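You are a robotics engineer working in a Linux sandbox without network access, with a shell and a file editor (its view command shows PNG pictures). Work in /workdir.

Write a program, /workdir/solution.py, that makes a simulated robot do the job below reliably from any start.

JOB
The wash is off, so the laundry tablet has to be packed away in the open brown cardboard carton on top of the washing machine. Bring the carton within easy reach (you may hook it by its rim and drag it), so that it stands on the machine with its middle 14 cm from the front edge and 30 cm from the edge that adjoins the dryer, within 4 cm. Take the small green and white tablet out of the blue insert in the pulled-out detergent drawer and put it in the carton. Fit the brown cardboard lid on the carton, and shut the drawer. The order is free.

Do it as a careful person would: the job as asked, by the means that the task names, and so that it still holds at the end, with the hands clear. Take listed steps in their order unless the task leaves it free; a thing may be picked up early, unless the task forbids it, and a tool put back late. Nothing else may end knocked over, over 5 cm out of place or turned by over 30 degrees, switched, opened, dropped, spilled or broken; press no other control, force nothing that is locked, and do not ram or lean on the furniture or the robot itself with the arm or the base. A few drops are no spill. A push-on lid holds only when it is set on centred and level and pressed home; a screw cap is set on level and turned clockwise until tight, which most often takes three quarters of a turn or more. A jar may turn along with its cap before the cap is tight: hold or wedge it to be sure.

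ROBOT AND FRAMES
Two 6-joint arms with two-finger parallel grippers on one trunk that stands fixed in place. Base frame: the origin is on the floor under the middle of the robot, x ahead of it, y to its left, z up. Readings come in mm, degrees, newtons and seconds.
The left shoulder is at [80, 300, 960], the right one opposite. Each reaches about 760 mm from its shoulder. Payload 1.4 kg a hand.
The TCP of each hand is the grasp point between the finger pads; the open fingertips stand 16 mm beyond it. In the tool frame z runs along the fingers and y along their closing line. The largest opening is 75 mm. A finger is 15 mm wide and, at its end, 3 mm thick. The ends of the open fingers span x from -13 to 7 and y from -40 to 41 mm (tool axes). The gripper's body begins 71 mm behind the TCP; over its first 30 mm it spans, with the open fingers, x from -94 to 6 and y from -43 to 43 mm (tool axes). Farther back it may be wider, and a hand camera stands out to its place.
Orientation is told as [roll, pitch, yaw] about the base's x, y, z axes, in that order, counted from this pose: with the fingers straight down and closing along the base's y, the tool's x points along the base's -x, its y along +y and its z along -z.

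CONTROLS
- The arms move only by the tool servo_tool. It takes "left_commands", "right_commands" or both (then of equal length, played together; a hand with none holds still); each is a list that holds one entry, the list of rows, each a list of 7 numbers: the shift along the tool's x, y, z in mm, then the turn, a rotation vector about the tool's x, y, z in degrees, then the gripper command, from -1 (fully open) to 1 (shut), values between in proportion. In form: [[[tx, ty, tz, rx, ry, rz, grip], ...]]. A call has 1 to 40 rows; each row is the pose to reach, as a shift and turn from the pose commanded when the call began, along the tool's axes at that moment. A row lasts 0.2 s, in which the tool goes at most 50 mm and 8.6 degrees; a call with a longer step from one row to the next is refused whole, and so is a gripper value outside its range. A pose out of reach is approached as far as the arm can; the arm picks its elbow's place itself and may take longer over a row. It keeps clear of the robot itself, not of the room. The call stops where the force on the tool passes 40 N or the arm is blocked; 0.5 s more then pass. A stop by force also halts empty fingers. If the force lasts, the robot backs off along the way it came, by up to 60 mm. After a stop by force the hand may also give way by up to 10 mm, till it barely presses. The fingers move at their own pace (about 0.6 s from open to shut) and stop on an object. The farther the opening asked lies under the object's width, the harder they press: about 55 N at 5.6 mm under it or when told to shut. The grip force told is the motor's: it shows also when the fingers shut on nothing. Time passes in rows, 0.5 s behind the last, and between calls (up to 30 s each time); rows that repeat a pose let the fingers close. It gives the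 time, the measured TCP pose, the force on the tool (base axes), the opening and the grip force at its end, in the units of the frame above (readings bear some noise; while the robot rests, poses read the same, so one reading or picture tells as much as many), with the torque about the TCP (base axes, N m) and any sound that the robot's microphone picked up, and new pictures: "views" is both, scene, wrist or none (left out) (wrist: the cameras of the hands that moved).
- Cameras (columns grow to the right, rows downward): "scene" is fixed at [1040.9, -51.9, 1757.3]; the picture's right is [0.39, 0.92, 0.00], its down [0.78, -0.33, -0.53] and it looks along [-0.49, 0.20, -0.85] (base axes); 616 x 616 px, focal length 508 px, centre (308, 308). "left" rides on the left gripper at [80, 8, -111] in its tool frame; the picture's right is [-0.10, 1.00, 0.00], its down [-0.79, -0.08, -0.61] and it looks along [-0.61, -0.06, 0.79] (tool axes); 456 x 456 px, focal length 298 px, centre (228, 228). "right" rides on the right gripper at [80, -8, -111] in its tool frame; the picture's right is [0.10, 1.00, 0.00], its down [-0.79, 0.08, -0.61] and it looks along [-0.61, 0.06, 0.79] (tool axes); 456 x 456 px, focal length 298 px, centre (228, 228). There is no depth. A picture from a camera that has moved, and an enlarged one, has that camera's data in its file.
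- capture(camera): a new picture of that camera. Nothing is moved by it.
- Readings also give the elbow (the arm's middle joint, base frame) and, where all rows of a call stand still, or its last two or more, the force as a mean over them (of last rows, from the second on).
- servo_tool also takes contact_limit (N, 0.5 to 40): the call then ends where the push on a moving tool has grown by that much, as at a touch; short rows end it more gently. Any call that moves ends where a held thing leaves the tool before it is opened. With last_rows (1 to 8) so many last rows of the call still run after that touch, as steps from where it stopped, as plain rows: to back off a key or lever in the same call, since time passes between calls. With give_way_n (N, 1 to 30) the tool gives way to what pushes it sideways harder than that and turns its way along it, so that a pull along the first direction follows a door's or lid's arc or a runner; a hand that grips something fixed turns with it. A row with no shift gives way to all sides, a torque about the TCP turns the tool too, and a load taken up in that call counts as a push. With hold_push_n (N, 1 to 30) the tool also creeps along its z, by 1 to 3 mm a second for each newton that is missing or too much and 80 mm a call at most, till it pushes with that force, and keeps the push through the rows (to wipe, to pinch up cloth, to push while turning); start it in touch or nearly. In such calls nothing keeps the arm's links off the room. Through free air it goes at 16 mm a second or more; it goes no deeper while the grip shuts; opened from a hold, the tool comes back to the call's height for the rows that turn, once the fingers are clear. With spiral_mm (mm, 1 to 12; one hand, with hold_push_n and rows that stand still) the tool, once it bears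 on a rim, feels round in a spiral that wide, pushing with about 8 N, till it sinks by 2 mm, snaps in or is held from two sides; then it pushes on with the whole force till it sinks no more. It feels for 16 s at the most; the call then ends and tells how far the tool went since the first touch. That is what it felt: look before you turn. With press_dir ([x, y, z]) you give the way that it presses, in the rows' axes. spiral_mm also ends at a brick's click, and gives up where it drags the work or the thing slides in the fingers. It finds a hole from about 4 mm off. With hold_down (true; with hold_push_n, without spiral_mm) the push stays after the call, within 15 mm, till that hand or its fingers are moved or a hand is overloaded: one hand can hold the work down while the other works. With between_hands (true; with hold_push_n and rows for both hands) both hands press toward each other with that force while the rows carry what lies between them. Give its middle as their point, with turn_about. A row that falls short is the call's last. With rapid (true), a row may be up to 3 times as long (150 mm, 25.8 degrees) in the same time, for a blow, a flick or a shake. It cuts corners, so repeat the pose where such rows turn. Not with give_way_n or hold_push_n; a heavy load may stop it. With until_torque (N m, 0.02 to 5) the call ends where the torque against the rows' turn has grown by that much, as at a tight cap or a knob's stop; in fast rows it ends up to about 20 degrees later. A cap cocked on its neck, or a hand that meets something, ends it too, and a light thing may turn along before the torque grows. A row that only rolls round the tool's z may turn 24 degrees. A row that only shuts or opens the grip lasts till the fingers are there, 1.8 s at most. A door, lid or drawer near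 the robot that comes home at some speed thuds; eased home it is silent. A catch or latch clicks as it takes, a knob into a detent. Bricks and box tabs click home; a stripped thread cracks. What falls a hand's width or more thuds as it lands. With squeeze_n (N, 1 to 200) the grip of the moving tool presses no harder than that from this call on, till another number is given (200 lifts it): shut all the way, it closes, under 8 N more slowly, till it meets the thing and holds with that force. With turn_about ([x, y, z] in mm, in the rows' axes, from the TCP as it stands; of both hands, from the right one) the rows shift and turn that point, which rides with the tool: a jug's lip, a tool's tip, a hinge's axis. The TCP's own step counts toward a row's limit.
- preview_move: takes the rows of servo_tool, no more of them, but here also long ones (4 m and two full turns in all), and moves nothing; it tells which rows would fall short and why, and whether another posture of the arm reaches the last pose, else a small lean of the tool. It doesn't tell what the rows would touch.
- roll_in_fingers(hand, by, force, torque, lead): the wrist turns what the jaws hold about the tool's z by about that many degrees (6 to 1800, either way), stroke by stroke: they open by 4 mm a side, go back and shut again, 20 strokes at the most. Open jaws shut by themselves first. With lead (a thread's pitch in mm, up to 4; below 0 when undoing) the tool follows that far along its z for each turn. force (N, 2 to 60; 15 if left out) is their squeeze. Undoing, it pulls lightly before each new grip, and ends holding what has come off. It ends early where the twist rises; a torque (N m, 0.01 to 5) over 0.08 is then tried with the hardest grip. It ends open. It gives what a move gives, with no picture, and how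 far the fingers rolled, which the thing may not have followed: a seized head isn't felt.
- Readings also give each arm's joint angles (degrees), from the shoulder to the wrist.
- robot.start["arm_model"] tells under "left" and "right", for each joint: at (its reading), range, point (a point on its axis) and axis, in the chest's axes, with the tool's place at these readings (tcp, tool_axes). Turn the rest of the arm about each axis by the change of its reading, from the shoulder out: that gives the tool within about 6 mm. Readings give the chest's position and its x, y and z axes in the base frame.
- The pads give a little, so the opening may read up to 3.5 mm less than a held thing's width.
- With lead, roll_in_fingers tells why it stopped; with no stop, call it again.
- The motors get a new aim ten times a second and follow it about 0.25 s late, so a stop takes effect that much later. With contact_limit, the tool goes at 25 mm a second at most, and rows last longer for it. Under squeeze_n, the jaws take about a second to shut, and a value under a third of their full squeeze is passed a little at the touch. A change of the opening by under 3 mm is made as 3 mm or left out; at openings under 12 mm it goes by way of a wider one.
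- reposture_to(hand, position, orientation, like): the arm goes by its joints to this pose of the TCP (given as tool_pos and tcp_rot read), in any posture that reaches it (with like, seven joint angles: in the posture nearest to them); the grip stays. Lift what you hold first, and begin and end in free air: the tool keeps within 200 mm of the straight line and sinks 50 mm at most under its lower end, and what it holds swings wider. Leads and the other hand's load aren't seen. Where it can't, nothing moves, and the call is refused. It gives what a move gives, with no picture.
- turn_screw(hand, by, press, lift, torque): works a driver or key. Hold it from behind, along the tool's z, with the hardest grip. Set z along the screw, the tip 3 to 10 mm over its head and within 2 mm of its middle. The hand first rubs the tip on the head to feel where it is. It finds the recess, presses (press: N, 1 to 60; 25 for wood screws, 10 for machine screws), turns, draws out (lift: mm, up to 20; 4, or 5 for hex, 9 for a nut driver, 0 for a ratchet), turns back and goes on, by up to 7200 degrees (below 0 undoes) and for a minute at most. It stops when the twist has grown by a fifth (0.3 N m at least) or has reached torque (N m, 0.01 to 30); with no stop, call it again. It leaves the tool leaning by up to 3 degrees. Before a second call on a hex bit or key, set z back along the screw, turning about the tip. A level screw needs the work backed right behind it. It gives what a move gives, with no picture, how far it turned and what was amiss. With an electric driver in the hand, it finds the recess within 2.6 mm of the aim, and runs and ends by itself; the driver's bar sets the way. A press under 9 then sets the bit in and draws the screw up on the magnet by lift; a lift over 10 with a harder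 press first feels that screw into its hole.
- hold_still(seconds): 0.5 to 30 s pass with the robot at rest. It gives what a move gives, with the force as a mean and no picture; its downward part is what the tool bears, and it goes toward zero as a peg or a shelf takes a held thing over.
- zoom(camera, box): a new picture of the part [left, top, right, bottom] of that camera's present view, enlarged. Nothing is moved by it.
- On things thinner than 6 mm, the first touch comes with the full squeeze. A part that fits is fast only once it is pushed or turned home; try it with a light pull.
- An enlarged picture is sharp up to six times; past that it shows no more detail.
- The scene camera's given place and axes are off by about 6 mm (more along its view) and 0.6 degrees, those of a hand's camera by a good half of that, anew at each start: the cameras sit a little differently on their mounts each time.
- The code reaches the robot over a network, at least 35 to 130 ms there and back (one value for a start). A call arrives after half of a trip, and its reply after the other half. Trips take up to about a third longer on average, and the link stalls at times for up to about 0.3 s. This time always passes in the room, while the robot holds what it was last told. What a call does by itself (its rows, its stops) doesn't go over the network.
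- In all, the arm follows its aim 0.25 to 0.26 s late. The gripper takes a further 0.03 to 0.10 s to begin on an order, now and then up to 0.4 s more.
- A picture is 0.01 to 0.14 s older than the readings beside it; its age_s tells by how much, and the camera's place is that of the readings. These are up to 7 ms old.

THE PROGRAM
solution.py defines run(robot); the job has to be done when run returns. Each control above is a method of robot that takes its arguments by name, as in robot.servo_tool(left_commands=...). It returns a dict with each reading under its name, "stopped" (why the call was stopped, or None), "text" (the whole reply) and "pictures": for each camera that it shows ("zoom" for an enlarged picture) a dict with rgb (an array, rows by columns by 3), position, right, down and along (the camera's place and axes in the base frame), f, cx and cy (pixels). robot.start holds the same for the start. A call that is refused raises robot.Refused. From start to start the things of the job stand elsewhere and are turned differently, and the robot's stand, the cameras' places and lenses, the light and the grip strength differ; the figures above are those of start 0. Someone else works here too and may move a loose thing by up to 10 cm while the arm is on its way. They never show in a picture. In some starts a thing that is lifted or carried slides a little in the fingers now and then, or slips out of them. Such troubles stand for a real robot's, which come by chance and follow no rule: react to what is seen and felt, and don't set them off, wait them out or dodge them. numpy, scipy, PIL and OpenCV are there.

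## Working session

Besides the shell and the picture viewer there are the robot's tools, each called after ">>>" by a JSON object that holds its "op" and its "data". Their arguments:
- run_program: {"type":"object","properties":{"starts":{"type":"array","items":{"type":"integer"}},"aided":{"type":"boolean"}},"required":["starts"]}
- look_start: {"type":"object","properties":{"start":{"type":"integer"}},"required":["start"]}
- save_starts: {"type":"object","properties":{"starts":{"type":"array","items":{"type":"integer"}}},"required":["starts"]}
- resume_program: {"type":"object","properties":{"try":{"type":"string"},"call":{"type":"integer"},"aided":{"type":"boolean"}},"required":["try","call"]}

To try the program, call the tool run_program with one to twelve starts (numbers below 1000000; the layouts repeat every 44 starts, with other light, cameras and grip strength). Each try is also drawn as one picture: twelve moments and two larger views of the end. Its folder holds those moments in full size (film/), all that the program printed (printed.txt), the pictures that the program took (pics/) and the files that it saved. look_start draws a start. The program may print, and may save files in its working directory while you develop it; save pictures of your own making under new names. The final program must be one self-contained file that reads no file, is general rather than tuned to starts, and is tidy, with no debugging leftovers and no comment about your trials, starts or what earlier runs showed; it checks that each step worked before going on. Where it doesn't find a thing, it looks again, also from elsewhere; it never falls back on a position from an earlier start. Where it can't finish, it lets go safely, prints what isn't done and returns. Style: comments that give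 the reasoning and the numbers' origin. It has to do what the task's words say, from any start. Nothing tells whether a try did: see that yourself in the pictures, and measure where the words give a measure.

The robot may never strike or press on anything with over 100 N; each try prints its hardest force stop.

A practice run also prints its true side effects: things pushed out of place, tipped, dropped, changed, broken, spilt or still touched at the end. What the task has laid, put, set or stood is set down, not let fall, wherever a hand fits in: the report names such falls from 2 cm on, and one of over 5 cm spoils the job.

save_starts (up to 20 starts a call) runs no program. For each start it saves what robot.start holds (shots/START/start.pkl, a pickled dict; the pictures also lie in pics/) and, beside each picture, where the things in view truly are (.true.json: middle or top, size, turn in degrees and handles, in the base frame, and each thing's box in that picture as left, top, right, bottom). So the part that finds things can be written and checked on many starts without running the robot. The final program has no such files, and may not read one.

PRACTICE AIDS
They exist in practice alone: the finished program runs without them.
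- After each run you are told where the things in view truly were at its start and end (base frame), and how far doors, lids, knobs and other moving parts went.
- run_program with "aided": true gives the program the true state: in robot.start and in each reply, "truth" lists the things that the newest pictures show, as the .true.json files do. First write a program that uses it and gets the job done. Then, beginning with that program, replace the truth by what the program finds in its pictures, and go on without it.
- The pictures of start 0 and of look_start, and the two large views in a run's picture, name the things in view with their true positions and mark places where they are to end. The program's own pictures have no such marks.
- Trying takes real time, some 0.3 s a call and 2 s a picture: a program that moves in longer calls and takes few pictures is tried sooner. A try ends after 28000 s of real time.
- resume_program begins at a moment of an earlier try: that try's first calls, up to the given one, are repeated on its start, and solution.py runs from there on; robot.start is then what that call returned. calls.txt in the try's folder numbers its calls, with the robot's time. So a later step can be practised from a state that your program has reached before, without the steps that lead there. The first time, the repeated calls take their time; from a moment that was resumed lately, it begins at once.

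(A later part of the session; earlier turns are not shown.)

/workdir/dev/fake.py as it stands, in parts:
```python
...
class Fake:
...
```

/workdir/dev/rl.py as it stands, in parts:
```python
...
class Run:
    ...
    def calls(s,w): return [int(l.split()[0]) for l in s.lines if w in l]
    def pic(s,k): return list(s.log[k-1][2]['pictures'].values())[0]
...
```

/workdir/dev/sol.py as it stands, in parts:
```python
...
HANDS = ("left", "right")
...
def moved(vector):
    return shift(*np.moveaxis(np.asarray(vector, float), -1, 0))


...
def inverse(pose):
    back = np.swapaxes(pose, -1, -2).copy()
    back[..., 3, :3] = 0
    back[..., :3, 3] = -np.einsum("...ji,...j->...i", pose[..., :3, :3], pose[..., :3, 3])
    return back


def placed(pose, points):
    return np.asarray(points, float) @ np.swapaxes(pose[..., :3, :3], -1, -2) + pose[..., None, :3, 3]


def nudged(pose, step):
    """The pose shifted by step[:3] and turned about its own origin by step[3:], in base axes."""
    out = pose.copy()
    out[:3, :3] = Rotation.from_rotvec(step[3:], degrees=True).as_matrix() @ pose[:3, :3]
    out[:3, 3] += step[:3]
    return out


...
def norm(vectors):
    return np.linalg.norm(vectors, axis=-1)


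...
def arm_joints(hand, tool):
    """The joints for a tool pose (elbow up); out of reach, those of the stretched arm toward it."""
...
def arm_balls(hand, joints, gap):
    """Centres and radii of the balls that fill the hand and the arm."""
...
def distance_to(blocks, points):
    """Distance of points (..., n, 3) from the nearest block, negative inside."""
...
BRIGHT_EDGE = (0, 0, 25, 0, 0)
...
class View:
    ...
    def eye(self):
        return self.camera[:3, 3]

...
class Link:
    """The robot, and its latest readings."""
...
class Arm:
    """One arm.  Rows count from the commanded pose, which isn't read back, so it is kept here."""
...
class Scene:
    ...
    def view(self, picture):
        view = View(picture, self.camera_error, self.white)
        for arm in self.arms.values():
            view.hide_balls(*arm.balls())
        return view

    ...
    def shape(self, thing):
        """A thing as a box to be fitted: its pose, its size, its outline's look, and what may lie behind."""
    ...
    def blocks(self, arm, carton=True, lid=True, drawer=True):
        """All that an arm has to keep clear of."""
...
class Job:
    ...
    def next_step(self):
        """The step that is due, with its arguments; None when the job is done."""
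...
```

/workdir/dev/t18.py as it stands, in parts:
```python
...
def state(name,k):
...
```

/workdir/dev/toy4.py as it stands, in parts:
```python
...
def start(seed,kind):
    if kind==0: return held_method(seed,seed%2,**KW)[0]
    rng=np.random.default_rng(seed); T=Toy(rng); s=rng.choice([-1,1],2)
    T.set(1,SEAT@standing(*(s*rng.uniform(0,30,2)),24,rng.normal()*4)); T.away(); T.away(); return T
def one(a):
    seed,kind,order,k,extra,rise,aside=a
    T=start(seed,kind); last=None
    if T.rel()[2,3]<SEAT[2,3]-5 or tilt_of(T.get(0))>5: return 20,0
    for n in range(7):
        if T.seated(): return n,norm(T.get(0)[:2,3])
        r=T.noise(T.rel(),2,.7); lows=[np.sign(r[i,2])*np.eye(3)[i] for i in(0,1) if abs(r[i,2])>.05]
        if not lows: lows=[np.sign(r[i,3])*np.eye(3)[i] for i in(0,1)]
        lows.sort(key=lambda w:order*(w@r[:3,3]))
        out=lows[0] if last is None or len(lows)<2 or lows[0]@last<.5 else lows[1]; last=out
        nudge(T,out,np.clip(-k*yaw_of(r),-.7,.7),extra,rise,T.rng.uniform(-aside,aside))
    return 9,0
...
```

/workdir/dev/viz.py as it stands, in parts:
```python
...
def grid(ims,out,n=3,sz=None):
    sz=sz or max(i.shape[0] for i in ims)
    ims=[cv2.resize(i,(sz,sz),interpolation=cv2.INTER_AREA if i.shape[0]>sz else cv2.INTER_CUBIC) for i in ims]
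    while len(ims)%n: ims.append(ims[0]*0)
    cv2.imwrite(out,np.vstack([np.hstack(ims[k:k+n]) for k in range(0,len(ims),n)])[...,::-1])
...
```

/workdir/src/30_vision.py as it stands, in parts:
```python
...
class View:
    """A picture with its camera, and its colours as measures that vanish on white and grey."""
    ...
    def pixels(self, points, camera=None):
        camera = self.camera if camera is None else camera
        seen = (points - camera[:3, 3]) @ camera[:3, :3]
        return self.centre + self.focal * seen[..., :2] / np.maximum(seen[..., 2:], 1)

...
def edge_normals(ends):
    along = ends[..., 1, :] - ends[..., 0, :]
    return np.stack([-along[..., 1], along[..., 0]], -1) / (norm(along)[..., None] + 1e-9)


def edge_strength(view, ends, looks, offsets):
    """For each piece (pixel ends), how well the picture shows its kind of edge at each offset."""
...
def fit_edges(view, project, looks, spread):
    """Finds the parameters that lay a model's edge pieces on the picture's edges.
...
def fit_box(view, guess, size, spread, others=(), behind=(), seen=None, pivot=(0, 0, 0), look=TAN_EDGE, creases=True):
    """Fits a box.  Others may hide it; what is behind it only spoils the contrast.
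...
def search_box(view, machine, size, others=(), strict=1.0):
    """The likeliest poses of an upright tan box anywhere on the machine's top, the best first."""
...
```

View /workdir/dev/v.png

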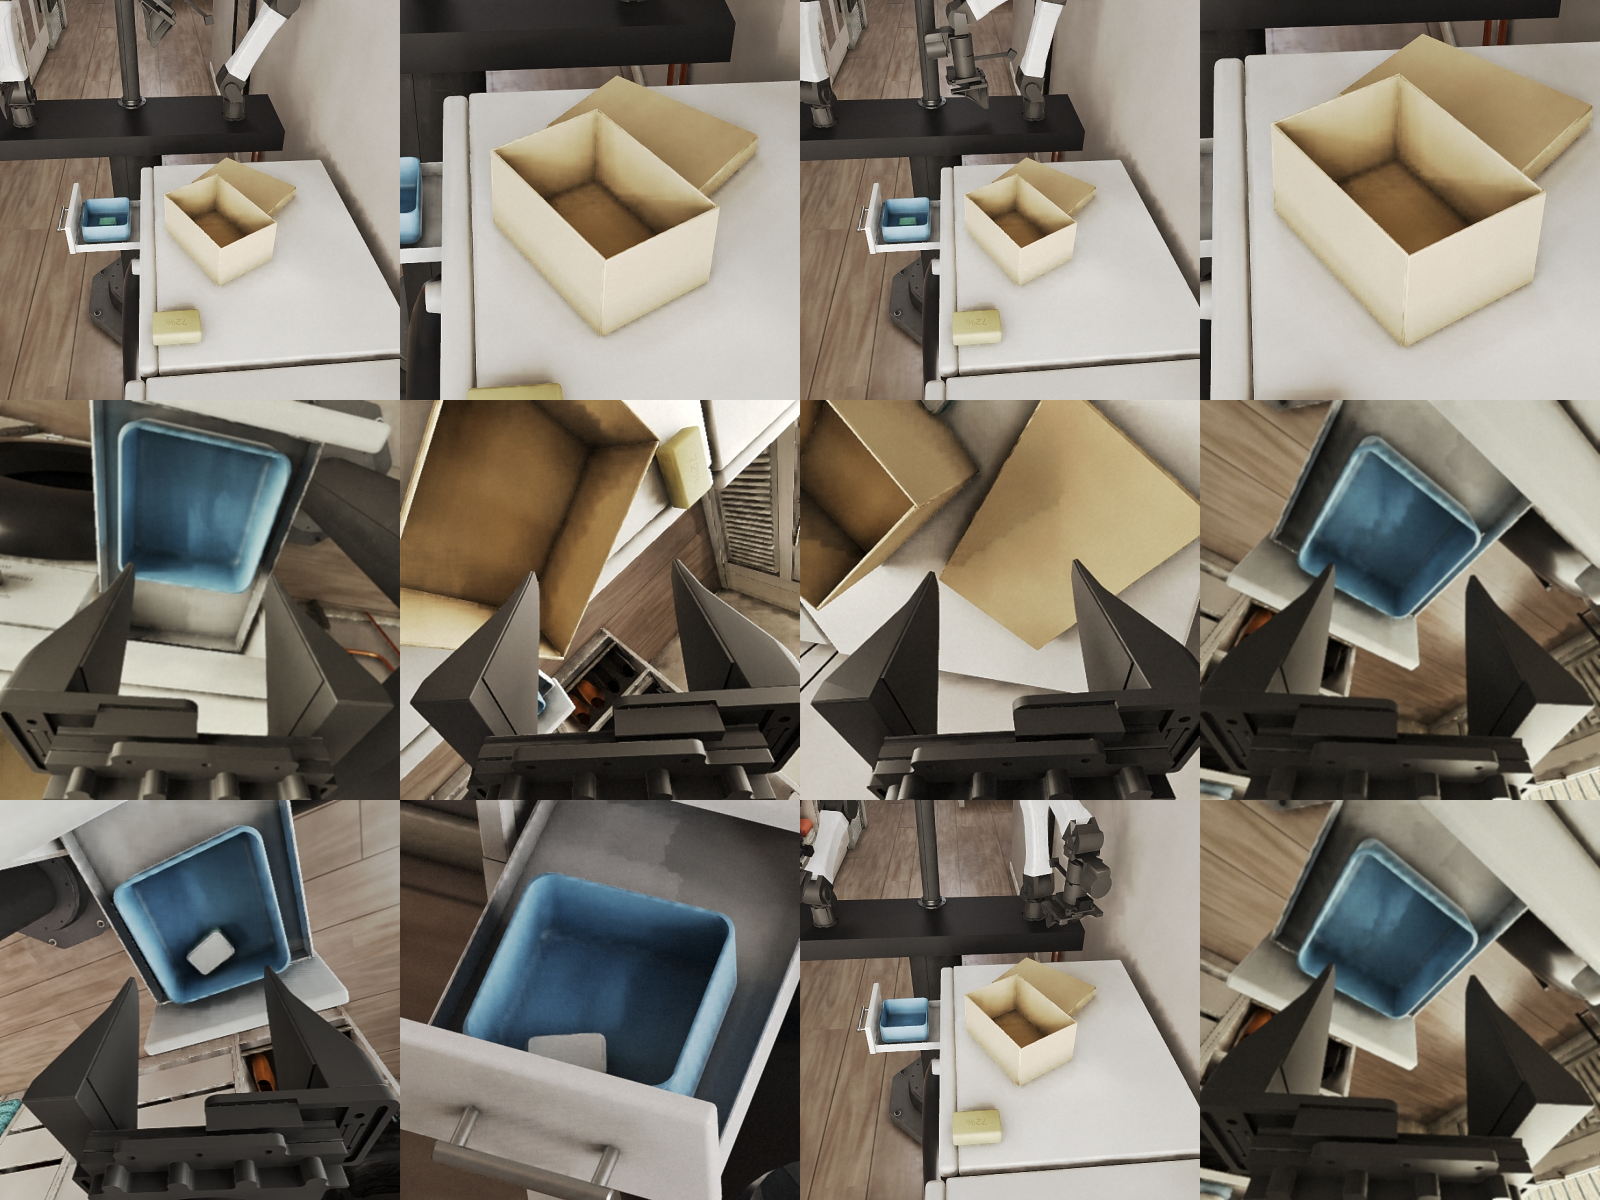

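```bash
cd /workdir/dev; cat > e2.py <<'E'
from t18 import *
r,j=state('035_start124',34); sc=j.scene
for k in r.calls('survey.wide')[1:12]:
    j.link.readings=next(x for n,_,x in r.log[:k][::-1] if n=='servo_tool')
    v=sc.view(r.pic(k)); out=[]
    for size,oth,true in ((CARTON,[],sc.carton),(LID,[(sc.carton,CARTON)],sc.lid)):
        for strict in (1,.6,.35):
            fits=[fit_box(v,p,size,FLAT_SPREAD,oth) for p in search_box(v,sc.machine,size,oth,strict)]
            out.append(' '.join(f"{norm(f[0][:2,3]-true[:2,3]):.0f}:{f[1]:.2f}/{f[2]:.1f}" for f in sorted(fits,key=lambda f:-f[1])[:2]))
    print(k,' | '.join(out))
E
python3 e2.py; cut -c1-220 ../runs/035_start111/notes.txt | tail -22; grep -B14 "holds the hand" ../runs/035_start111/trace.txt | cut -c1-220 | head -16;  grep -B12 "holds the hand" ../runs/035_start117/trace.txt | cut -c1-250
```

```text
26 93:0.47/1.0 107:0.42/1.0 | 0:0.75/1.0 93:0.47/1.0 | 0:0.75/1.0 93:0.47/1.0 | 2:0.99/0.5 45:0.87/0.4 | 2:0.99/0.6 45:0.87/0.4 | 2:0.99/0.6 45:0.87/0.4
30 92:0.47/1.0 106:0.40/1.0 | 1:0.76/1.0 92:0.47/1.0 | 1:0.76/1.0 92:0.47/1.0 | 2:0.99/0.6 3:0.99/0.5 | 2:0.99/0.6 45:0.87/0.4 | 2:0.99/0.6 45:0.87/0.4
48 92:0.48/1.0 107:0.44/1.0 | 1:0.76/1.0 92:0.48/1.0 | 1:0.76/1.0 92:0.48/1.0 | 2:0.99/0.5 2:0.93/0.6 | 1:0.99/0.6 45:0.86/0.4 | 1:0.99/0.6 45:0.86/0.4
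66 89:0.50/1.0 107:0.40/1.0 | 1:0.76/1.0 89:0.50/1.0 | 1:0.76/1.0 89:0.50/1.0 | 2:0.99/0.6 3:0.99/0.5 | 2:0.99/0.6 45:0.86/0.4 | 2:0.99/0.6 45:0.86/0.4
84 93:0.49/1.0 107:0.41/1.0 | 1:0.74/1.0 93:0.49/1.0 | 1:0.74/1.0 93:0.49/1.0 | 2:0.99/0.5 2:0.94/0.6 | 1:0.99/0.6 45:0.87/0.4 | 1:0.99/0.6 45:0.87/0.4
88 93:0.48/1.0 107:0.41/1.0 | 1:0.76/1.0 93:0.48/1.0 | 1:0.76/1.0 41:0.43/1.0 | 2:0.99/0.5 45:0.87/0.4 | 1:0.99/0.6 45:0.87/0.4 | 1:0.99/0.6 43:0.56/0.5
106 92:0.47/1.0 107:0.42/1.0 | 1:0.73/1.0 92:0.47/1.0 | 1:0.73/1.0 92:0.47/1.0 | 2:0.99/0.5 1:0.95/0.6 | 1:1.00/0.6 45:0.86/0.4 | 1:1.00/0.6 45:0.86/0.4
110 91:0.47/1.0 106:0.45/1.0 | 1:0.74/1.0 91:0.47/1.0 | 1:0.74/1.0 42:0.43/1.0 | 2:0.99/0.6 45:0.87/0.4 | 2:0.99/0.6 45:0.87/0.4 | 2:0.99/0.6 3:0.79/0.6
114 92:0.47/1.0 106:0.41/1.0 | 1:0.74/1.0 92:0.47/1.0 | 1:0.74/1.0 43:0.44/1.0 | 1:0.99/0.6 3:0.99/0.5 | 1:0.99/0.6 45:0.87/0.4 | 1:0.99/0.6 43:0.58/0.5
118 91:0.48/1.0 106:0.46/1.0 | 1:0.74/1.0 91:0.48/1.0 | 1:0.74/1.0 91:0.48/1.0 | 1:1.00/0.6 3:1.00/0.5 | 1:1.00/0.6 45:0.86/0.4 | 1:1.00/0.6 45:0.86/0.4
122 90:0.48/1.0 107:0.45/1.0 | 1:0.77/1.0 90:0.48/1.0 | 1:0.77/1.0 90:0.48/1.0 | 3:0.99/0.5 1:0.94/0.6 | 3:0.99/0.5 1:0.94/0.6 | 2:0.99/0.6 45:0.86/0.4
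drawer -13.3 [ -4.8 -14.5   9.9]
[98] C(164,236,-87) L(-16,416,45) carton[-0.5, 0.7, 0.0, 0.6] lid[0.7, 1.5, 0.5, 0.5] -> drag_carton left c2 dip45 to (165,239,18) 2s
fix carton 1.0 [ 2. -4. 14.]
[121] C(166,235,18) L(-16,416,45) carton[-1.3, 1.6, 0.0, 0.4] lid[0.7, 1.4, 0.5, 0.4] -> put_lid_on right c48 dip12 2s
fix lid 1.0 [-6.  8. 22.]
Setback: something holds the hand back
[139] C(167,235,18) L(-16,416,45) carton[-1.1, 1.5, 0.0, 0.4] lid[0.7, 1.4, 0.5, 0.5] -> slide_lid left c0 dip78 to (-37,340,45) 2s
fix lid 1.0 [-5.  7.  6.]
[158] C(167,235,18) L(-38,340,45) carton[-1.1, 1.5, 0.0, 0.4] lid[-0.7, 1.8, 0.5, -0.1] -> put_lid_on right c31 dip12 1s
fix lid 1.0 [ 1.  4. 20.]
Setback: something holds the hand back
[174] C(167,235,18) L(-38,340,45) carton[-1.2, 1.5, 0.0, 0.4] lid[-0.6, 1.8, 0.5, -0.1] -> slide_lid left c2 dip78 to (-77,280,45) 2s
fix lid 1.0 [-1.  4.  6.]
[193] C(166,235,18) L(-78,282,45) carton[-1.3, 1.6, 0.0, 0.3] lid[-1.1, 1.3, 0.5, -0.2] -> put_lid_on right c36 dip12 1s
fix lid 1.0 [-1.  4. 19.]
held change [-6.3  7.7 -0.4  0.7  0.2  1.6]
[226] C(170,222,19) L(146,208,19) carton[-0.4, 1.4, 0.0, 0.3] lid[4.1, -1.1, 2.7, 0.3] -> nudge_lid right c0 dip4 0s
fix lid 0.65 [ 7. 13.  9.]
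[240] C(178,224,19) L(183,223,19) carton[-0.2, 0.9, 0.0, -0.0] lid[3.2, -0.5, 2.5, -0.1] -> press_lid left c3 dip65 0s
fix lid 1.0 [ 1.  0. 11.]
[253] C(178,224,19) L(183,223,19) carton[-0.1, 0.9, 0.0, 0.0] lid[3.2, -0.5, 2.8, -0.0] -> None  0s
Done.
122 put_lid_on.approach.grip.play r x1 t178.9 [302.0, -298.8, 1013.0] [0.3, -14.6, 0.4] F[-0.3, -0.3, -2.4] gap 61.6 0.0  
123 put_lid_on.approach.travel.play r x33 t186.2 [289.3, 365.9, 927.7] [-77.7, -0.4, -179.8] F[-0.8, -3.2, 2.9] gap 61.6 0.0  
124 put_lid_on.approach.stands_still.measure.close_view 
125 put_lid_on.approach.settle.glide.play r x1 t187.1 [291.3, 370.2, 929.1] [-78.3, 0.2, -179.7] F[-2.3, -6.2, 1.5] gap 61.6 0.0  
126 put_lid_on.approach.settle.glide.play r x1 t188.0 [291.5, 369.8, 926.6] [-78.2, 0.1, -179.7] F[-1.7, -2.1, 1.1] gap 61.6 0.0  
127 put_lid_on.approach.hand_view 
# fix lid 1.0 [-6.  8. 22.]
128 put_lid_on.reach.glide.play r x3 t189.4 [281.4, 378.1, 933.5] [-77.1, -0.3, -179.0] F[-2.2, -8.0, 0.1] gap 61.6 0.0  
129 put_lid_on.reach.settle.glide.play r x2 t190.4 [283.2, 378.5, 937.7] [-77.3, -0.1, -179.4] F[0.4, 0.5, -3.0] gap 61.6 0.1  
130 put_lid_on.reach.settle.glide.play r x1 t191.2 [284.9, 378.4, 949.3] [-78.1, 0.1, -179.5] F[2.8, 7.6, -2.9] gap 61.6 0.1  
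131 put_lid_on.take.reach.glide.play r x7 t193.2 [283.8, 383.2, 914.4] [-79.0, 0.5, -179.5] F[-2.0, -8.0, 1.9] gap 61.6 0.0  
132 put_lid_on.take.reach.settle.glide.play r x2 t194.2 [285.2, 384.0, 911.4] [-79.3, 0.6, -179.7] F[-2.6, -5.9, 2.1] gap 61.6 0.0  
133 put_lid_on.take.reach.settle.glide.play r x2 t195.2 [285.6, 385.3, 911.3] [-80.0, 0.8, -179.7] F[-3.6, -11.4, 6.5] gap 61.4 0.1  
134 put_lid_on.take.reach.settle.glide.play r x2 t196.2 [285.4, 386.0, 911.3] [-80.3, 0.9, -179.7] F[-2.8, -7.7, 6.2] gap 61.4 0.0  
# Setback: something holds the hand back
--
# fix insert 0.83 [13.  5. -7.]
# tablet off [ 1.9 -2.8  0. ] True
15 pack_tablet.take.reach.glide.play l x7 t20.0 [475.0, 317.5, 786.2] [0.5, -0.9, 31.9] F[-12.7, 0.0, 4.0] gap 59.8 0.1  
16 pack_tablet.take.reach.settle.glide.play l x1 t20.9 [474.9, 318.0, 786.4] [0.6, -0.5, 31.9] F[-10.0, -0.5, 4.7] gap 59.8 0.1  
17 pack_tablet.take.reach.settle.glide.play l x1 t21.8 [475.1, 318.3, 786.0] [0.5, -0.5, 31.8] F[-9.2, -1.0, 6.8] gap 59.8 0.3  
18 pack_tablet.take.reach.settle.glide.play l x1 t22.6 [475.6, 318.3, 785.8] [0.5, -0.6, 31.7] F[-7.3, -0.5, 9.0] gap 59.5 0.0  
19 pack_tablet.take.reach.glide.play l x4 t24.1 [476.6, 318.2, 782.9] [-0.1, -0.6, 31.1] F[-13.3, 0.6, 19.4] gap 59.3 0.0  
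20 pack_tablet.take.reach.settle.glide.play l x1 t24.9 [477.9, 316.9, 780.1] [-1.2, -2.5, 31.4] F[-7.4, 1.2, 22.5] gap 59.3 0.1  
21 pack_tablet.take.reach.settle.glide.play l x1 t25.8 [477.6, 316.6, 779.7] [-1.2, -2.6, 31.6] F[-10.4, 1.9, 23.0] gap 59.3 0.1  
22 pack_tablet.take.reach.settle.glide.play l x1 t26.7 [477.4, 316.2, 779.7] [-0.6, -2.6, 31.9] F[-17.4, 0.7, 23.0] gap 59.3 0.0  
23 pack_tablet.take.grip.play l x1 t27.6 [477.4, 316.2, 779.7] [-0.7, -2.6, 31.9] F[-14.3, 0.5, 22.7] gap 59.3 0.0  
24 pack_tablet.take.glide.play l x4 t29.0 [475.9, 318.0, 785.0] [0.2, -1.0, 31.7] F[-13.7, -0.7, 7.8] gap 59.5 0.1  
# Setback: something holds the hand back
```

```bash
cd /workdir/dev; cut -c1-200 ../runs/035_start117/notes.txt | head -8; grep -B12 "passed its limit" ../runs/035_start121/trace.txt | cut -c1-250 | head -16;  cat > e2.py <<'E'
from t18 import *
def show(name,k0,k,hand,fix,gap):
    r,j=state(name,k0); sc=j.scene; arm=j.arms[hand]
    st=j.next_step(); print(st[0].__name__,st[1].cost); print(st[1].poses[:,:3,3].round())
    j.link.readings=r.log[k-1][2]
    B=sc.blocks(arm,lid=False)
    for nm,p in (('at block',moved(-np.array(fix))@arm.pose),('plan1',st[1].poses[1]),('plan2',st[1].poses[2])):
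        c,rad=arm_balls(hand,arm_joints(hand,p),gap)
        d=np.array([distance_to([b],c)-rad for b in B]); o=np.argsort(d,axis=None)[:4]
        print(nm,p[:3,3].round(),[(int(i//d.shape[1]),int(i%d.shape[1]),round(float(d.ravel()[i]),1)) for i in o])
    return r
a=show('035_start111',122,134,'right',[-6,8,22],62)
b=show('035_start117',11,18,'left',[15,2,-7],60)
viz.grid([np.ascontiguousarray(i['rgb']) for i in (a.pic(127),a.pic(124),b.pic(14))],'/workdir/dev/v.png',3,500)
E
python3 e2.py
```

```text
[10] C(252,471,68) L(31,434,-77) carton[-5.1, 3.9, 0.0, 0.2] lid[-1.8, 1.7, 0.5, 0.5] tablet[-1.0, 2.3, -0.0, -1.0] -> pack_tablet left c10 dip88 0s
fix insert 0.83 [13.  5. -7.]
tablet off [ 1.9 -2.8  0. ] True
Setback: something holds the hand back
[29] C(252,471,68) L(31,436,-77) carton[-5.0, 3.8, 0.0, 0.2] lid[-3.3, 2.3, 0.5, 0.5] tablet[-0.7, 2.1, 0.0, 1.0] -> pack_tablet left c10 dip76 0s
fix insert 0.82 [12.  3.  0.]
tablet off [ 1.6 -0.8 -0. ] True
Setback: the held thing has left the tool
60 pack_tablet.approach_tablet.settle.glide.play l x1 t83.8 [375.7, -56.8, 828.6] [-0.2, -8.1, 20.1] F[-5.0, 5.8, -1.3] gap 48.2 0.1  
61 pack_tablet.approach_tablet.hand_view 
# fix insert 0.83 [-8. -8. -1.]
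# tablet off [ 6.3 -2.2  0. ] True
62 pack_tablet.take.reach.glide.play l x6 t85.9 [379.9, -64.0, 788.4] [0.4, -7.8, 20.1] F[-2.9, 3.3, 0.5] gap 48.2 0.1  
63 pack_tablet.take.reach.settle.glide.play l x1 t86.7 [380.8, -65.3, 788.1] [0.0, -7.9, 20.2] F[5.5, -6.7, 0.5] gap 48.2 0.1  
64 pack_tablet.take.reach.settle.glide.play l x1 t87.5 [376.9, -64.0, 781.8] [0.5, -7.7, 20.1] F[2.4, -2.0, 0.5] gap 48.2 0.1  
65 pack_tablet.take.reach.settle.glide.play l x1 t88.4 [375.6, -63.8, 780.6] [0.6, -7.8, 19.9] F[2.6, -2.4, -1.1] gap 48.2 0.0  
66 pack_tablet.take.reach.glide.play l x3 t89.6 [378.3, -66.6, 776.8] [-0.6, -8.3, 19.8] F[2.0, -2.3, 4.4] gap 48.2 0.0   tablet ([384.0, -55.0, 754.0], -138.0, 0)
67 pack_tablet.take.reach.settle.glide.play l x2 t90.8 [378.4, -66.6, 775.7] [-0.6, -8.4, 19.9] F[-2.0, 3.3, 7.3] gap 48.2 0.1  
68 pack_tablet.take.reach.settle.glide.play l x2 t91.8 [380.4, -65.3, 774.5] [-0.2, -8.2, 20.1] F[-2.0, 1.0, 9.4] gap 48.2 0.8  
69 pack_tablet.take.reach.settle.glide.play l x2 t92.9 [380.4, -65.8, 774.0] [-0.2, -8.2, 20.1] F[2.5, -3.0, 15.1] gap 48.2 1.2  
70 pack_tablet.take.grip.play l x1 t94.9 [378.7, -62.6, 769.0] [0.8, -8.5, 19.1] F[2.8, -3.3, -0.7] gap 30.2 0.1 stopped in row 1 (left hand): the force on the tool passed its limit at 40 N (the readings are from after the stop); the commanded pose i
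71 pack_tablet.take.grip.play l x1 t95.9 [379.6, -63.3, 769.1] [0.6, -8.4, 19.2] F[2.7, -3.6, -0.8] gap 48.2 0.1  ['stops so far: 1, the hardest at 40 N']
72 pack_tablet.take.glide.play l x2 t97.0 [378.1, -62.5, 786.5] [-0.4, -8.4, 19.8] F[1.6, -1.9, -1.4] gap 48.2 0.0  ['stops so far: 1, the hardest at 40 N']
# Setback: stopped in row 1 (left hand): the force on the tool passed its limit at 40 N (the readings are from after the stop); the commanded pose is now the measured one
put_lid_on 47.66027833208109
[[290. 370. 926.]
 [290. 375. 875.]
 [290. 419. 866.]
 [290. 419. 950.]]
at block [291. 378. 889.] [(0, 8, 2.7), (0, 6, 3.9), (0, 4, 4.0), (0, 2, 4.0)]
plan1 [290. 375. 875.] [(0, 8, 3.8), (0, 6, 4.9), (0, 4, 5.0), (0, 2, 5.1)]
plan2 [290. 419. 866.] [(0, 8, 4.1), (0, 25, 4.6), (0, 6, 5.2), (0, 4, 5.3)]
pack_tablet 9.714154152971751
[[466. 317. 828.]
 [466. 317. 789.]
 [467. 317. 763.]]
at block [461. 316. 793.] [(18, 1, 9.3), (18, 2, 9.5), (18, 3, 12.3), (18, 0, 12.7)]
plan1 [466. 317. 789.] [(18, 2, 10.3), (17, 15, 12.3), (18, 1, 12.9), (17, 14, 13.6)]
plan2 [467. 317. 763.] [(14, 0, 4.0), (14, 12, 4.0), (18, 6, 4.5), (18, 4, 5.7)]
```

View /workdir/dev/v.png

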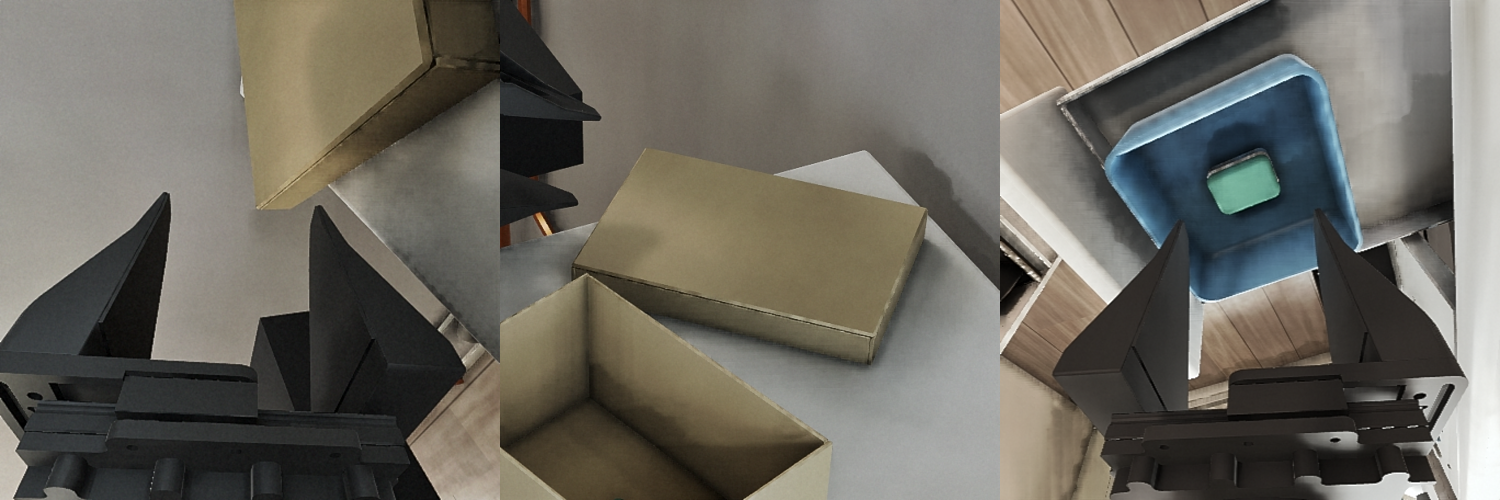

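```bash
cd /workdir/dev; cat viz.py | head -30; cat > e2.py <<'E'
from fake import *
import viz
ims=[]
for i in range(0,60,10):
    r=Fake(i); l=Link(r)
    for h in HANDS:
        a=Arm(l,h); p=r.start['pictures'][h]; v=View(p)
        im=cv2.resize(np.ascontiguousarray((255*(p['rgb']/255)**0.6).astype(np.uint8)),None,fx=2,fy=2)
        for s in (1,-1):
            for x in (0,):
                q=v.pixels(placed(a.pose,[[x,s*a.opening/2,16]])[0]); cv2.circle(im,(int(q[0]*2+1),int(q[1]*2+1)),3,(255,0,0),-1)
        ims.append(im[250:800,60:860])
        if i==0: print(inverse(a.pose)@v.camera)
from PIL import Image
Image.fromarray(np.vstack([np.hstack(ims[k:k+2]) for k in range(0,6,2)])).save('v.png')
E
python3 e2.py
```

```text
import numpy as np, cv2, pickle
from kin import *
def proj(c,P):
    d=np.asarray(P,float)-c['position']; z=d@c['along']
    return np.stack([c['cx']+c['f']*(d@c['right'])/z,c['cy']+c['f']*(d@c['down'])/z],-1),z
def box_edges(cen,size,yaw):
    s=np.array(size)/2; R=rz(yaw); E=[]
    for ax in range(3):
        for a in(-1,1):
            for b in(-1,1):
                v=np.zeros(3); v[(ax+1)%3]=a; v[(ax+2)%3]=b; u=np.zeros(3); u[ax]=1
                E.append([cen+R@((v-u)*s),cen+R@((v+u)*s)])
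    return E
def draw(im,c,E,col=(255,0,0),sc=1):
    for a,b in E:
        P=np.linspace(a,b,20); uv,z=proj(c,P); uv=uv[z>20]
        if len(uv)>1: cv2.polylines(im,[np.round((uv*sc-0.5)*16).clip(-1e6,1e6).astype(np.int32)],False,col,1,cv2.LINE_AA,4)
def truth_overlay(c,truth):
    im=c['rgb'].copy()
    for t in truth:
        if 'size' in t and 'centre' in t: draw(im,c,box_edges(np.array(t['centre']),t['size'],t['yaw']))
    return im
def grid(ims,out,n=3,sz=None):
    sz=sz or max(i.shape[0] for i in ims)
    ims=[cv2.resize(i,(sz,sz),interpolation=cv2.INTER_AREA if i.shape[0]>sz else cv2.INTER_CUBIC) for i in ims]
    while len(ims)%n: ims.append(ims[0]*0)
    cv2.imwrite(out,np.vstack([np.hstack(ims[k:k+n]) for k in range(0,len(ims),n)])[...,::-1])
import json
def load(i):
    s=pickle.load(open(f'/workdir/shots/{i}/start.pkl','rb'))
[[-9.69231050e-02 -7.85891336e-01 -6.10757744e-01  8.04668260e+01]
 [ 9.95296466e-01 -7.62269949e-02 -5.98406194e-02  6.99030549e+00]
 [ 4.44202589e-04 -6.13706113e-01  7.89549915e-01 -1.10831699e+02]
 [ 0.00000000e+00  0.00000000e+00  0.00000000e+00  1.00000000e+00]]
[[ 9.68975821e-02 -7.86267449e-01 -6.10307729e-01  8.14775904e+01]
 [ 9.95302318e-01  7.73045441e-02  5.83146118e-02 -7.22295332e+00]
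 [ 1.28246113e-03 -6.12983259e-01  7.90078536e-01 -1.11394664e+02]
 [ 0.00000000e+00  0.00000000e+00  0.00000000e+00  1.00000000e+00]]
```

View /workdir/dev/v.png

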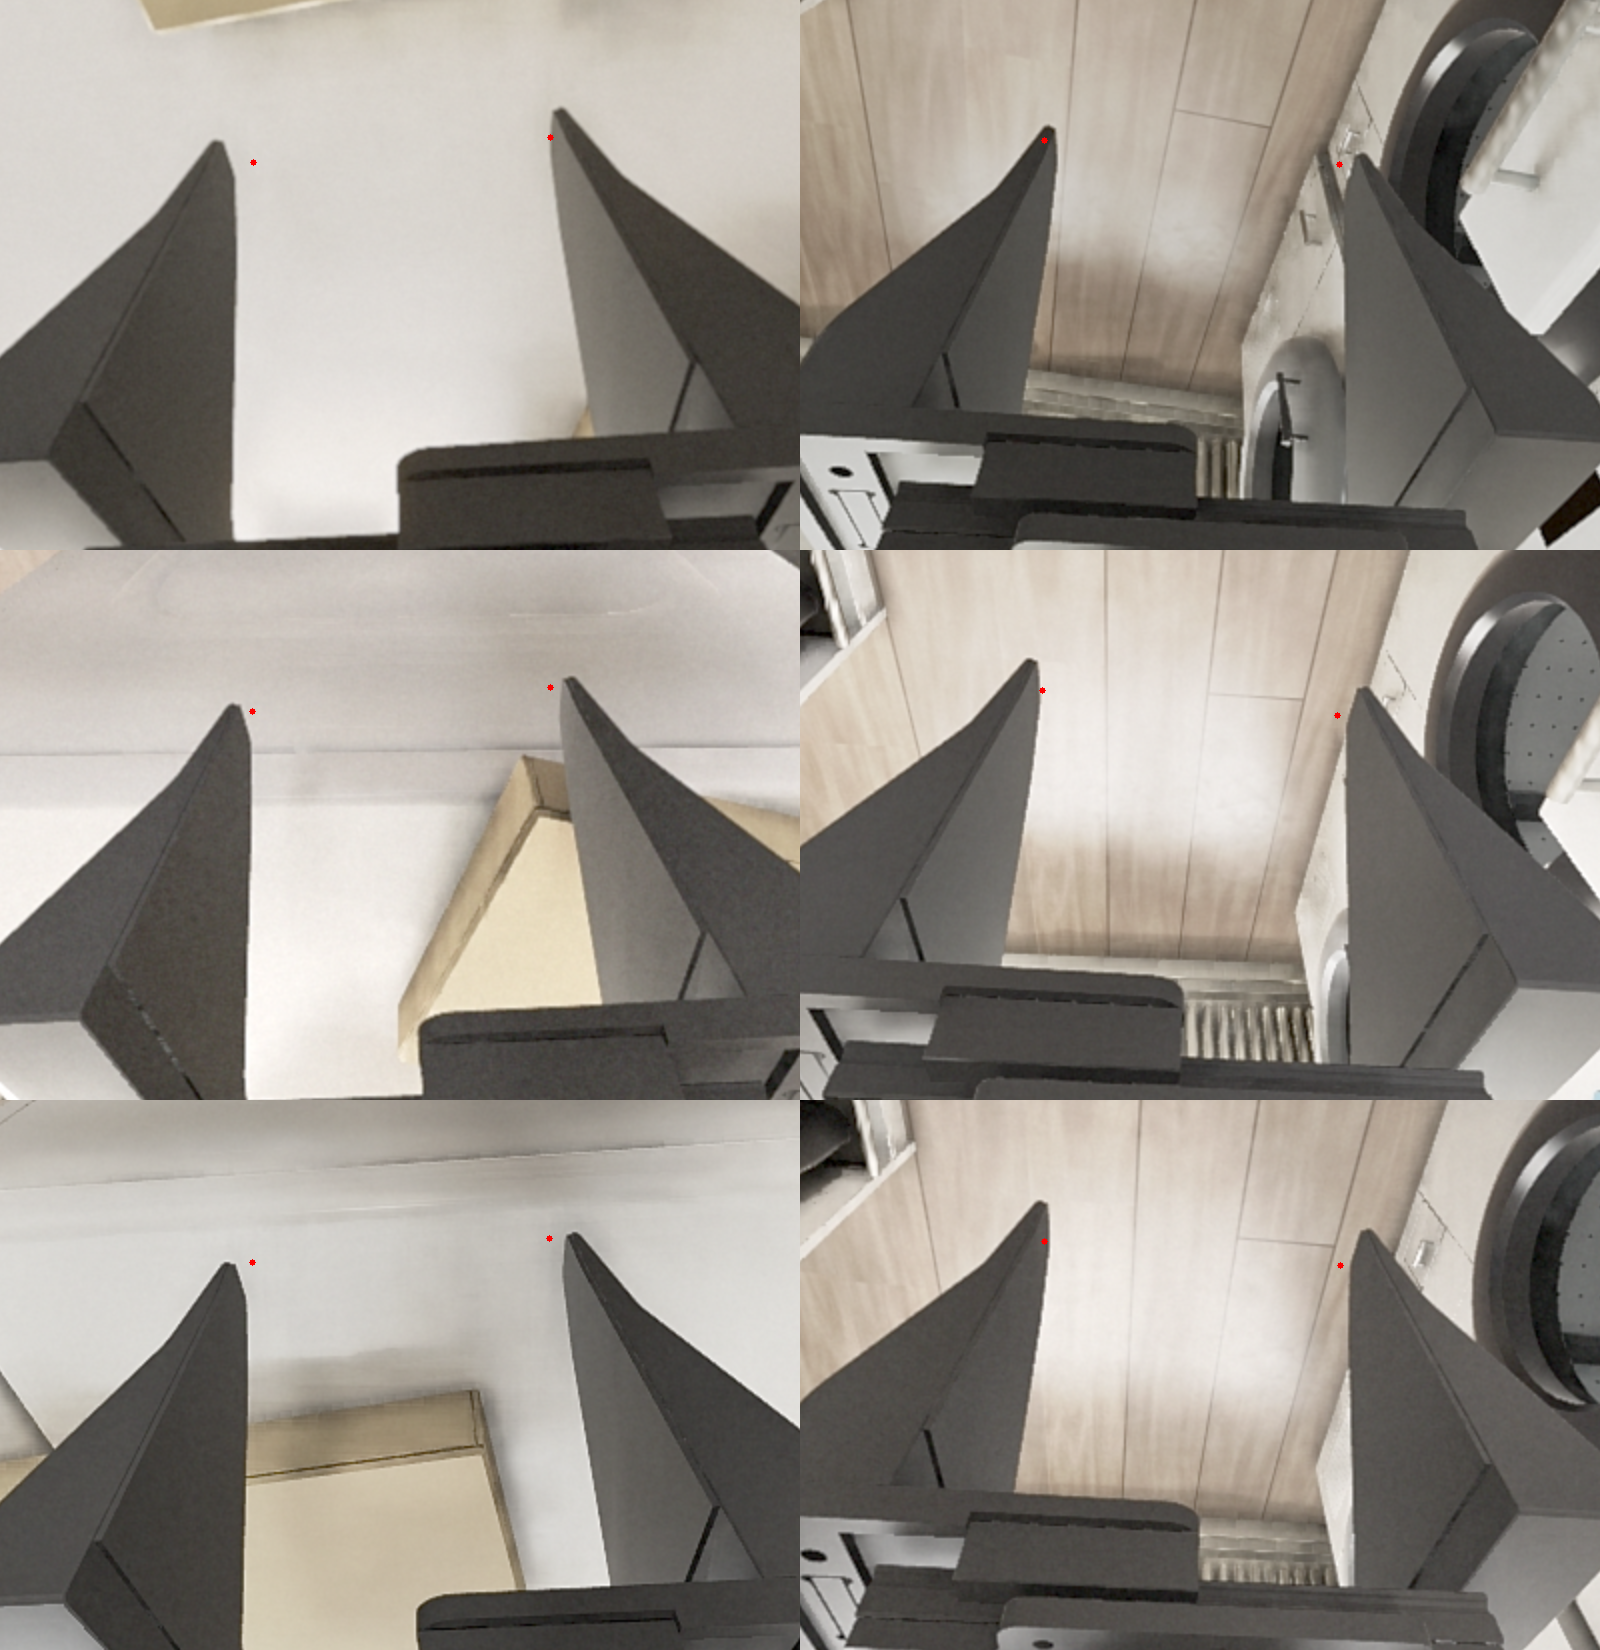

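```bash
cd /workdir/dev; cat > t32.py <<'E'
from fake import *
from scipy.optimize import least_squares
np.set_printoptions(precision=2,suppress=True,linewidth=160)
D=[]
for i in range(60):
    r=Fake(i); l=Link(r)
    for h in HANDS:
        a=Arm(l,h); D.append((View(r.start['pictures'][h]),a.pose,a.opening))
def edges(O,gap):
    cut=np.concatenate([np.stack([a+(b-a)*t[:-1,None],a+(b-a)*t[1:,None]],1) for a,b,n in ((O[0],O[1],6),(O[2],O[3],3),(O[3],O[4],4)) for t in [np.linspace(.06,.94,n+1)]])+[0,gap/2,0]
    return np.concatenate([cut,cut[:,::-1]*[1,-1,1]])
O=np.array([[-55,0,-28],[-10,0,13],[2,3,16],[4,10,-5],[6,22,-48.]])
sp=np.array([3.5]*3+[.35]*3)
for it in range(6):
    S=[];obs=[];sup=[]
    for v,p,g in D:
        E=placed(p,edges(O,g)); L=np.tile(-np.array(BRIGHT_EDGE),(len(E),1))
        s,u=fit_edges(v,lambda s:v.pixels(E,nudged(v.camera,s)),L,sp*(1.5 if it<2 else 1)); S.append(np.append(p[:3,:3].T@s[:3],p[:3,:3].T@s[3:])); sup.append(u.mean())
        e=v.pixels(E,nudged(v.camera,s)); off=np.arange(-14,14,.25) if it<2 else np.arange(-5,5,.25); st=edge_strength(v,e,L,off)
        obs.append((e.mean(1)+edge_normals(e)*off[st.argmax(1)][:,None],st.max(1)>.5,s))
    S=np.array(S); print(it,np.mean(sup).round(2),np.sort(sup)[:6],S.mean(0),S.std(0))
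    # joint refinement, cameras eliminated linearly
    def res1(O,k,s):
        v,p,g=D[k]; e=v.pixels(placed(p,edges(O,g)),nudged(v.camera,s)); return ((obs[k][0]-e.mean(1))*edge_normals(e)).sum(1)*obs[k][1]
    H=np.eye(15)/8**2; H[1,1]=H[4,4]=1/1.5**2; b=np.zeros(15)
    for k in range(len(D)):
        s=obs[k][2]; r0=res1(O,k,s); w=1/np.sqrt(1+(r0/(4 if it<2 else 1))**2)/0.7
        A=np.stack([res1(O+.1*e.reshape(5,3),k,s)-r0 for e in np.eye(15)],1)*10*w[:,None]
        C=np.stack([res1(O,k,s+.01*e*sp)-r0 for e in np.eye(6)],1)*100*w[:,None]
        r=r0*w-C@(s/sp); W=np.linalg.inv(np.eye(len(r))+C@C.T); H+=A.T@W@A; b+=A.T@W@r
    O=O-np.linalg.solve(H,b).reshape(5,3); print(O.round(1).tolist())
print(np.abs(S).max(0))
E
OMP_NUM_THREADS=1 python3 t32.py
```

```text
0 0.74 [0.55 0.57 0.58 0.6  0.6  0.61] [-4.55 -0.13  6.82 -0.05  1.22  0.03] [2.88 2.07 3.72 0.3  0.61 0.32]
[[-42.3, -0.4, -41.7], [-0.8, -2.8, 3.1], [10.6, -4.1, 14.0], [14.0, 6.6, -32.5], [14.2, 15.4, -49.8]]
1 0.92 [0.72 0.73 0.76 0.76 0.77 0.77] [ 1.52 -0.48  1.09 -0.22 -1.28 -0.07] [2.84 1.83 3.29 0.34 0.33 0.22]
[[-36.4, -3.1, -51.4], [4.5, -5.5, -5.9], [15.9, -6.1, 13.8], [18.1, 0.8, -28.8], [21.3, 8.4, -54.2]]
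2 0.86 [0.69 0.7  0.72 0.72 0.73 0.73] [ 0.14 -0.26  0.57 -0.15 -0.32 -0.02] [2.44 1.93 3.11 0.3  0.17 0.14]
[[-31.5, -5.2, -58.8], [8.9, -7.4, -12.7], [20.0, -8.6, 13.6], [21.1, -1.1, -31.4], [21.6, 8.0, -54.4]]
3 0.84 [0.59 0.64 0.65 0.66 0.68 0.69] [ 0.   -0.09  0.2  -0.07 -0.05 -0.  ] [2.32 1.9  2.9  0.17 0.15 0.1 ]
[[-28.5, -6.4, -63.2], [11.9, -8.8, -17.2], [23.1, -11.0, 13.3], [23.7, -2.8, -34.9], [23.9, 5.6, -55.3]]
4 0.83 [0.59 0.6  0.65 0.68 0.68 0.69] [-0.05 -0.07  0.08 -0.06  0.01 -0.  ] [2.23 1.97 2.76 0.17 0.14 0.11]
[[-26.3, -7.3, -66.4], [14.2, -9.8, -20.6], [25.3, -12.8, 13.0], [25.7, -3.9, -37.5], [25.8, 3.7, -56.1]]
5 0.82 [0.6  0.61 0.62 0.62 0.64 0.65] [-0.05 -0.07  0.04 -0.06  0.02 -0.  ] [2.17 2.07 2.68 0.18 0.14 0.11]
[[-24.7, -8.1, -68.9], [15.9, -10.5, -23.3], [26.9, -14.2, 12.7], [27.2, -4.8, -39.5], [27.3, 2.2, -56.7]]
[5.73 6.91 8.29 0.76 0.59 0.37]
```

```bash
cd /workdir/dev; python3 - <<'E'
s=open('t32.py').read()
s=s.replace("H=np.eye(15)/8**2; H[1,1]=H[4,4]=1/1.5**2; b=np.zeros(15)","H=np.diag(1/np.array([9,.01,.01, 9,.01,.01, 3,1,.01, .01,5,3, .01,5,.01])**2)*100; b=np.zeros(15)")
s=s.replace("[4,10,-5]","[5,10,-5]").replace("range(6):","range(7):")
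s+='''
ims=[]
for k in (0,1,20,21):
    v,p,g=D[k]; im=cv2.resize(np.uint8(np.clip(v.bright,0,1)**.6*255),None,fx=2,fy=2); im=np.dstack([im]*3)
    for e in v.pixels(placed(p,edges(O,g)),nudged(v.camera,obs[k][2])): cv2.line(im,*[tuple((q*2+.5).round().astype(int)) for q in e],(255,0,0),1)
    ims.append(im[250:800,60:860])
from PIL import Image
Image.fromarray(np.vstack([np.hstack(ims[k:k+2]) for k in range(0,4,2)])).save('v.png')
'''
open('t32.py','w').write(s)
E
OMP_NUM_THREADS=1 python3 t32.py
```

```text
0 0.68 [0.51 0.53 0.56 0.56 0.57 0.58] [-4.1  -0.04  7.2  -0.01  1.1   0.05] [2.99 2.11 3.77 0.33 0.66 0.39]
[[-39.8, 0.0, -28.0], [-14.4, -0.0, 13.0], [3.5, 3.1, 16.0], [5.0, 8.3, -9.8], [6.0, 23.4, -48.0]]
1 0.94 [0.72 0.73 0.79 0.8  0.81 0.82] [-1.28 -0.04  6.25 -0.06 -0.62  0.03] [2.79 2.13 3.49 0.21 0.21 0.15]
[[-38.9, 0.0, -28.0], [-12.3, -0.0, 13.0], [3.5, 2.9, 16.0], [5.0, 6.3, -10.3], [6.0, 20.9, -48.0]]
2 0.95 [0.7  0.72 0.74 0.83 0.83 0.85] [-2.57 -0.05  2.43 -0.07 -0.27  0.03] [2.77 1.95 3.49 0.18 0.15 0.1 ]
[[-38.5, 0.0, -28.0], [-11.2, -0.0, 13.0], [4.2, 2.8, 16.0], [5.0, 6.8, -11.3], [6.0, 21.1, -48.0]]
3 0.95 [0.7  0.7  0.74 0.83 0.83 0.85] [-2.51 -0.04  1.45 -0.06 -0.02  0.02] [2.78 1.98 3.49 0.17 0.15 0.1 ]
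[[-38.1, 0.0, -28.0], [-10.7, -0.0, 13.0], [4.4, 2.6, 16.0], [5.0, 7.0, -11.9], [6.0, 21.0, -48.0]]
4 0.95 [0.7  0.72 0.74 0.81 0.81 0.83] [-2.42 -0.04  0.99 -0.06 -0.01  0.03] [2.78 1.98 3.5  0.17 0.15 0.1 ]
[[-38.0, 0.0, -28.0], [-10.4, -0.0, 13.0], [4.5, 2.5, 16.0], [5.0, 7.0, -12.2], [6.0, 20.9, -48.0]]
5 0.94 [0.69 0.7  0.74 0.81 0.82 0.83] [-2.39 -0.04  0.73 -0.06 -0.01  0.03] [2.79 1.98 3.5  0.17 0.14 0.1 ]
[[-37.9, 0.0, -28.0], [-10.2, -0.0, 13.0], [4.6, 2.4, 16.0], [5.0, 7.0, -12.5], [6.0, 20.9, -48.0]]
6 0.94 [0.71 0.72 0.74 0.81 0.81 0.83] [-2.38 -0.04  0.57 -0.06 -0.01  0.03] [2.79 1.98 3.5  0.17 0.15 0.1 ]
[[-37.9, 0.0, -28.0], [-10.1, -0.0, 13.0], [4.7, 2.3, 16.0], [5.0, 7.1, -12.6], [6.0, 20.8, -48.0]]
[ 8.2   6.55 11.39  0.5   0.44  0.3 ]
```

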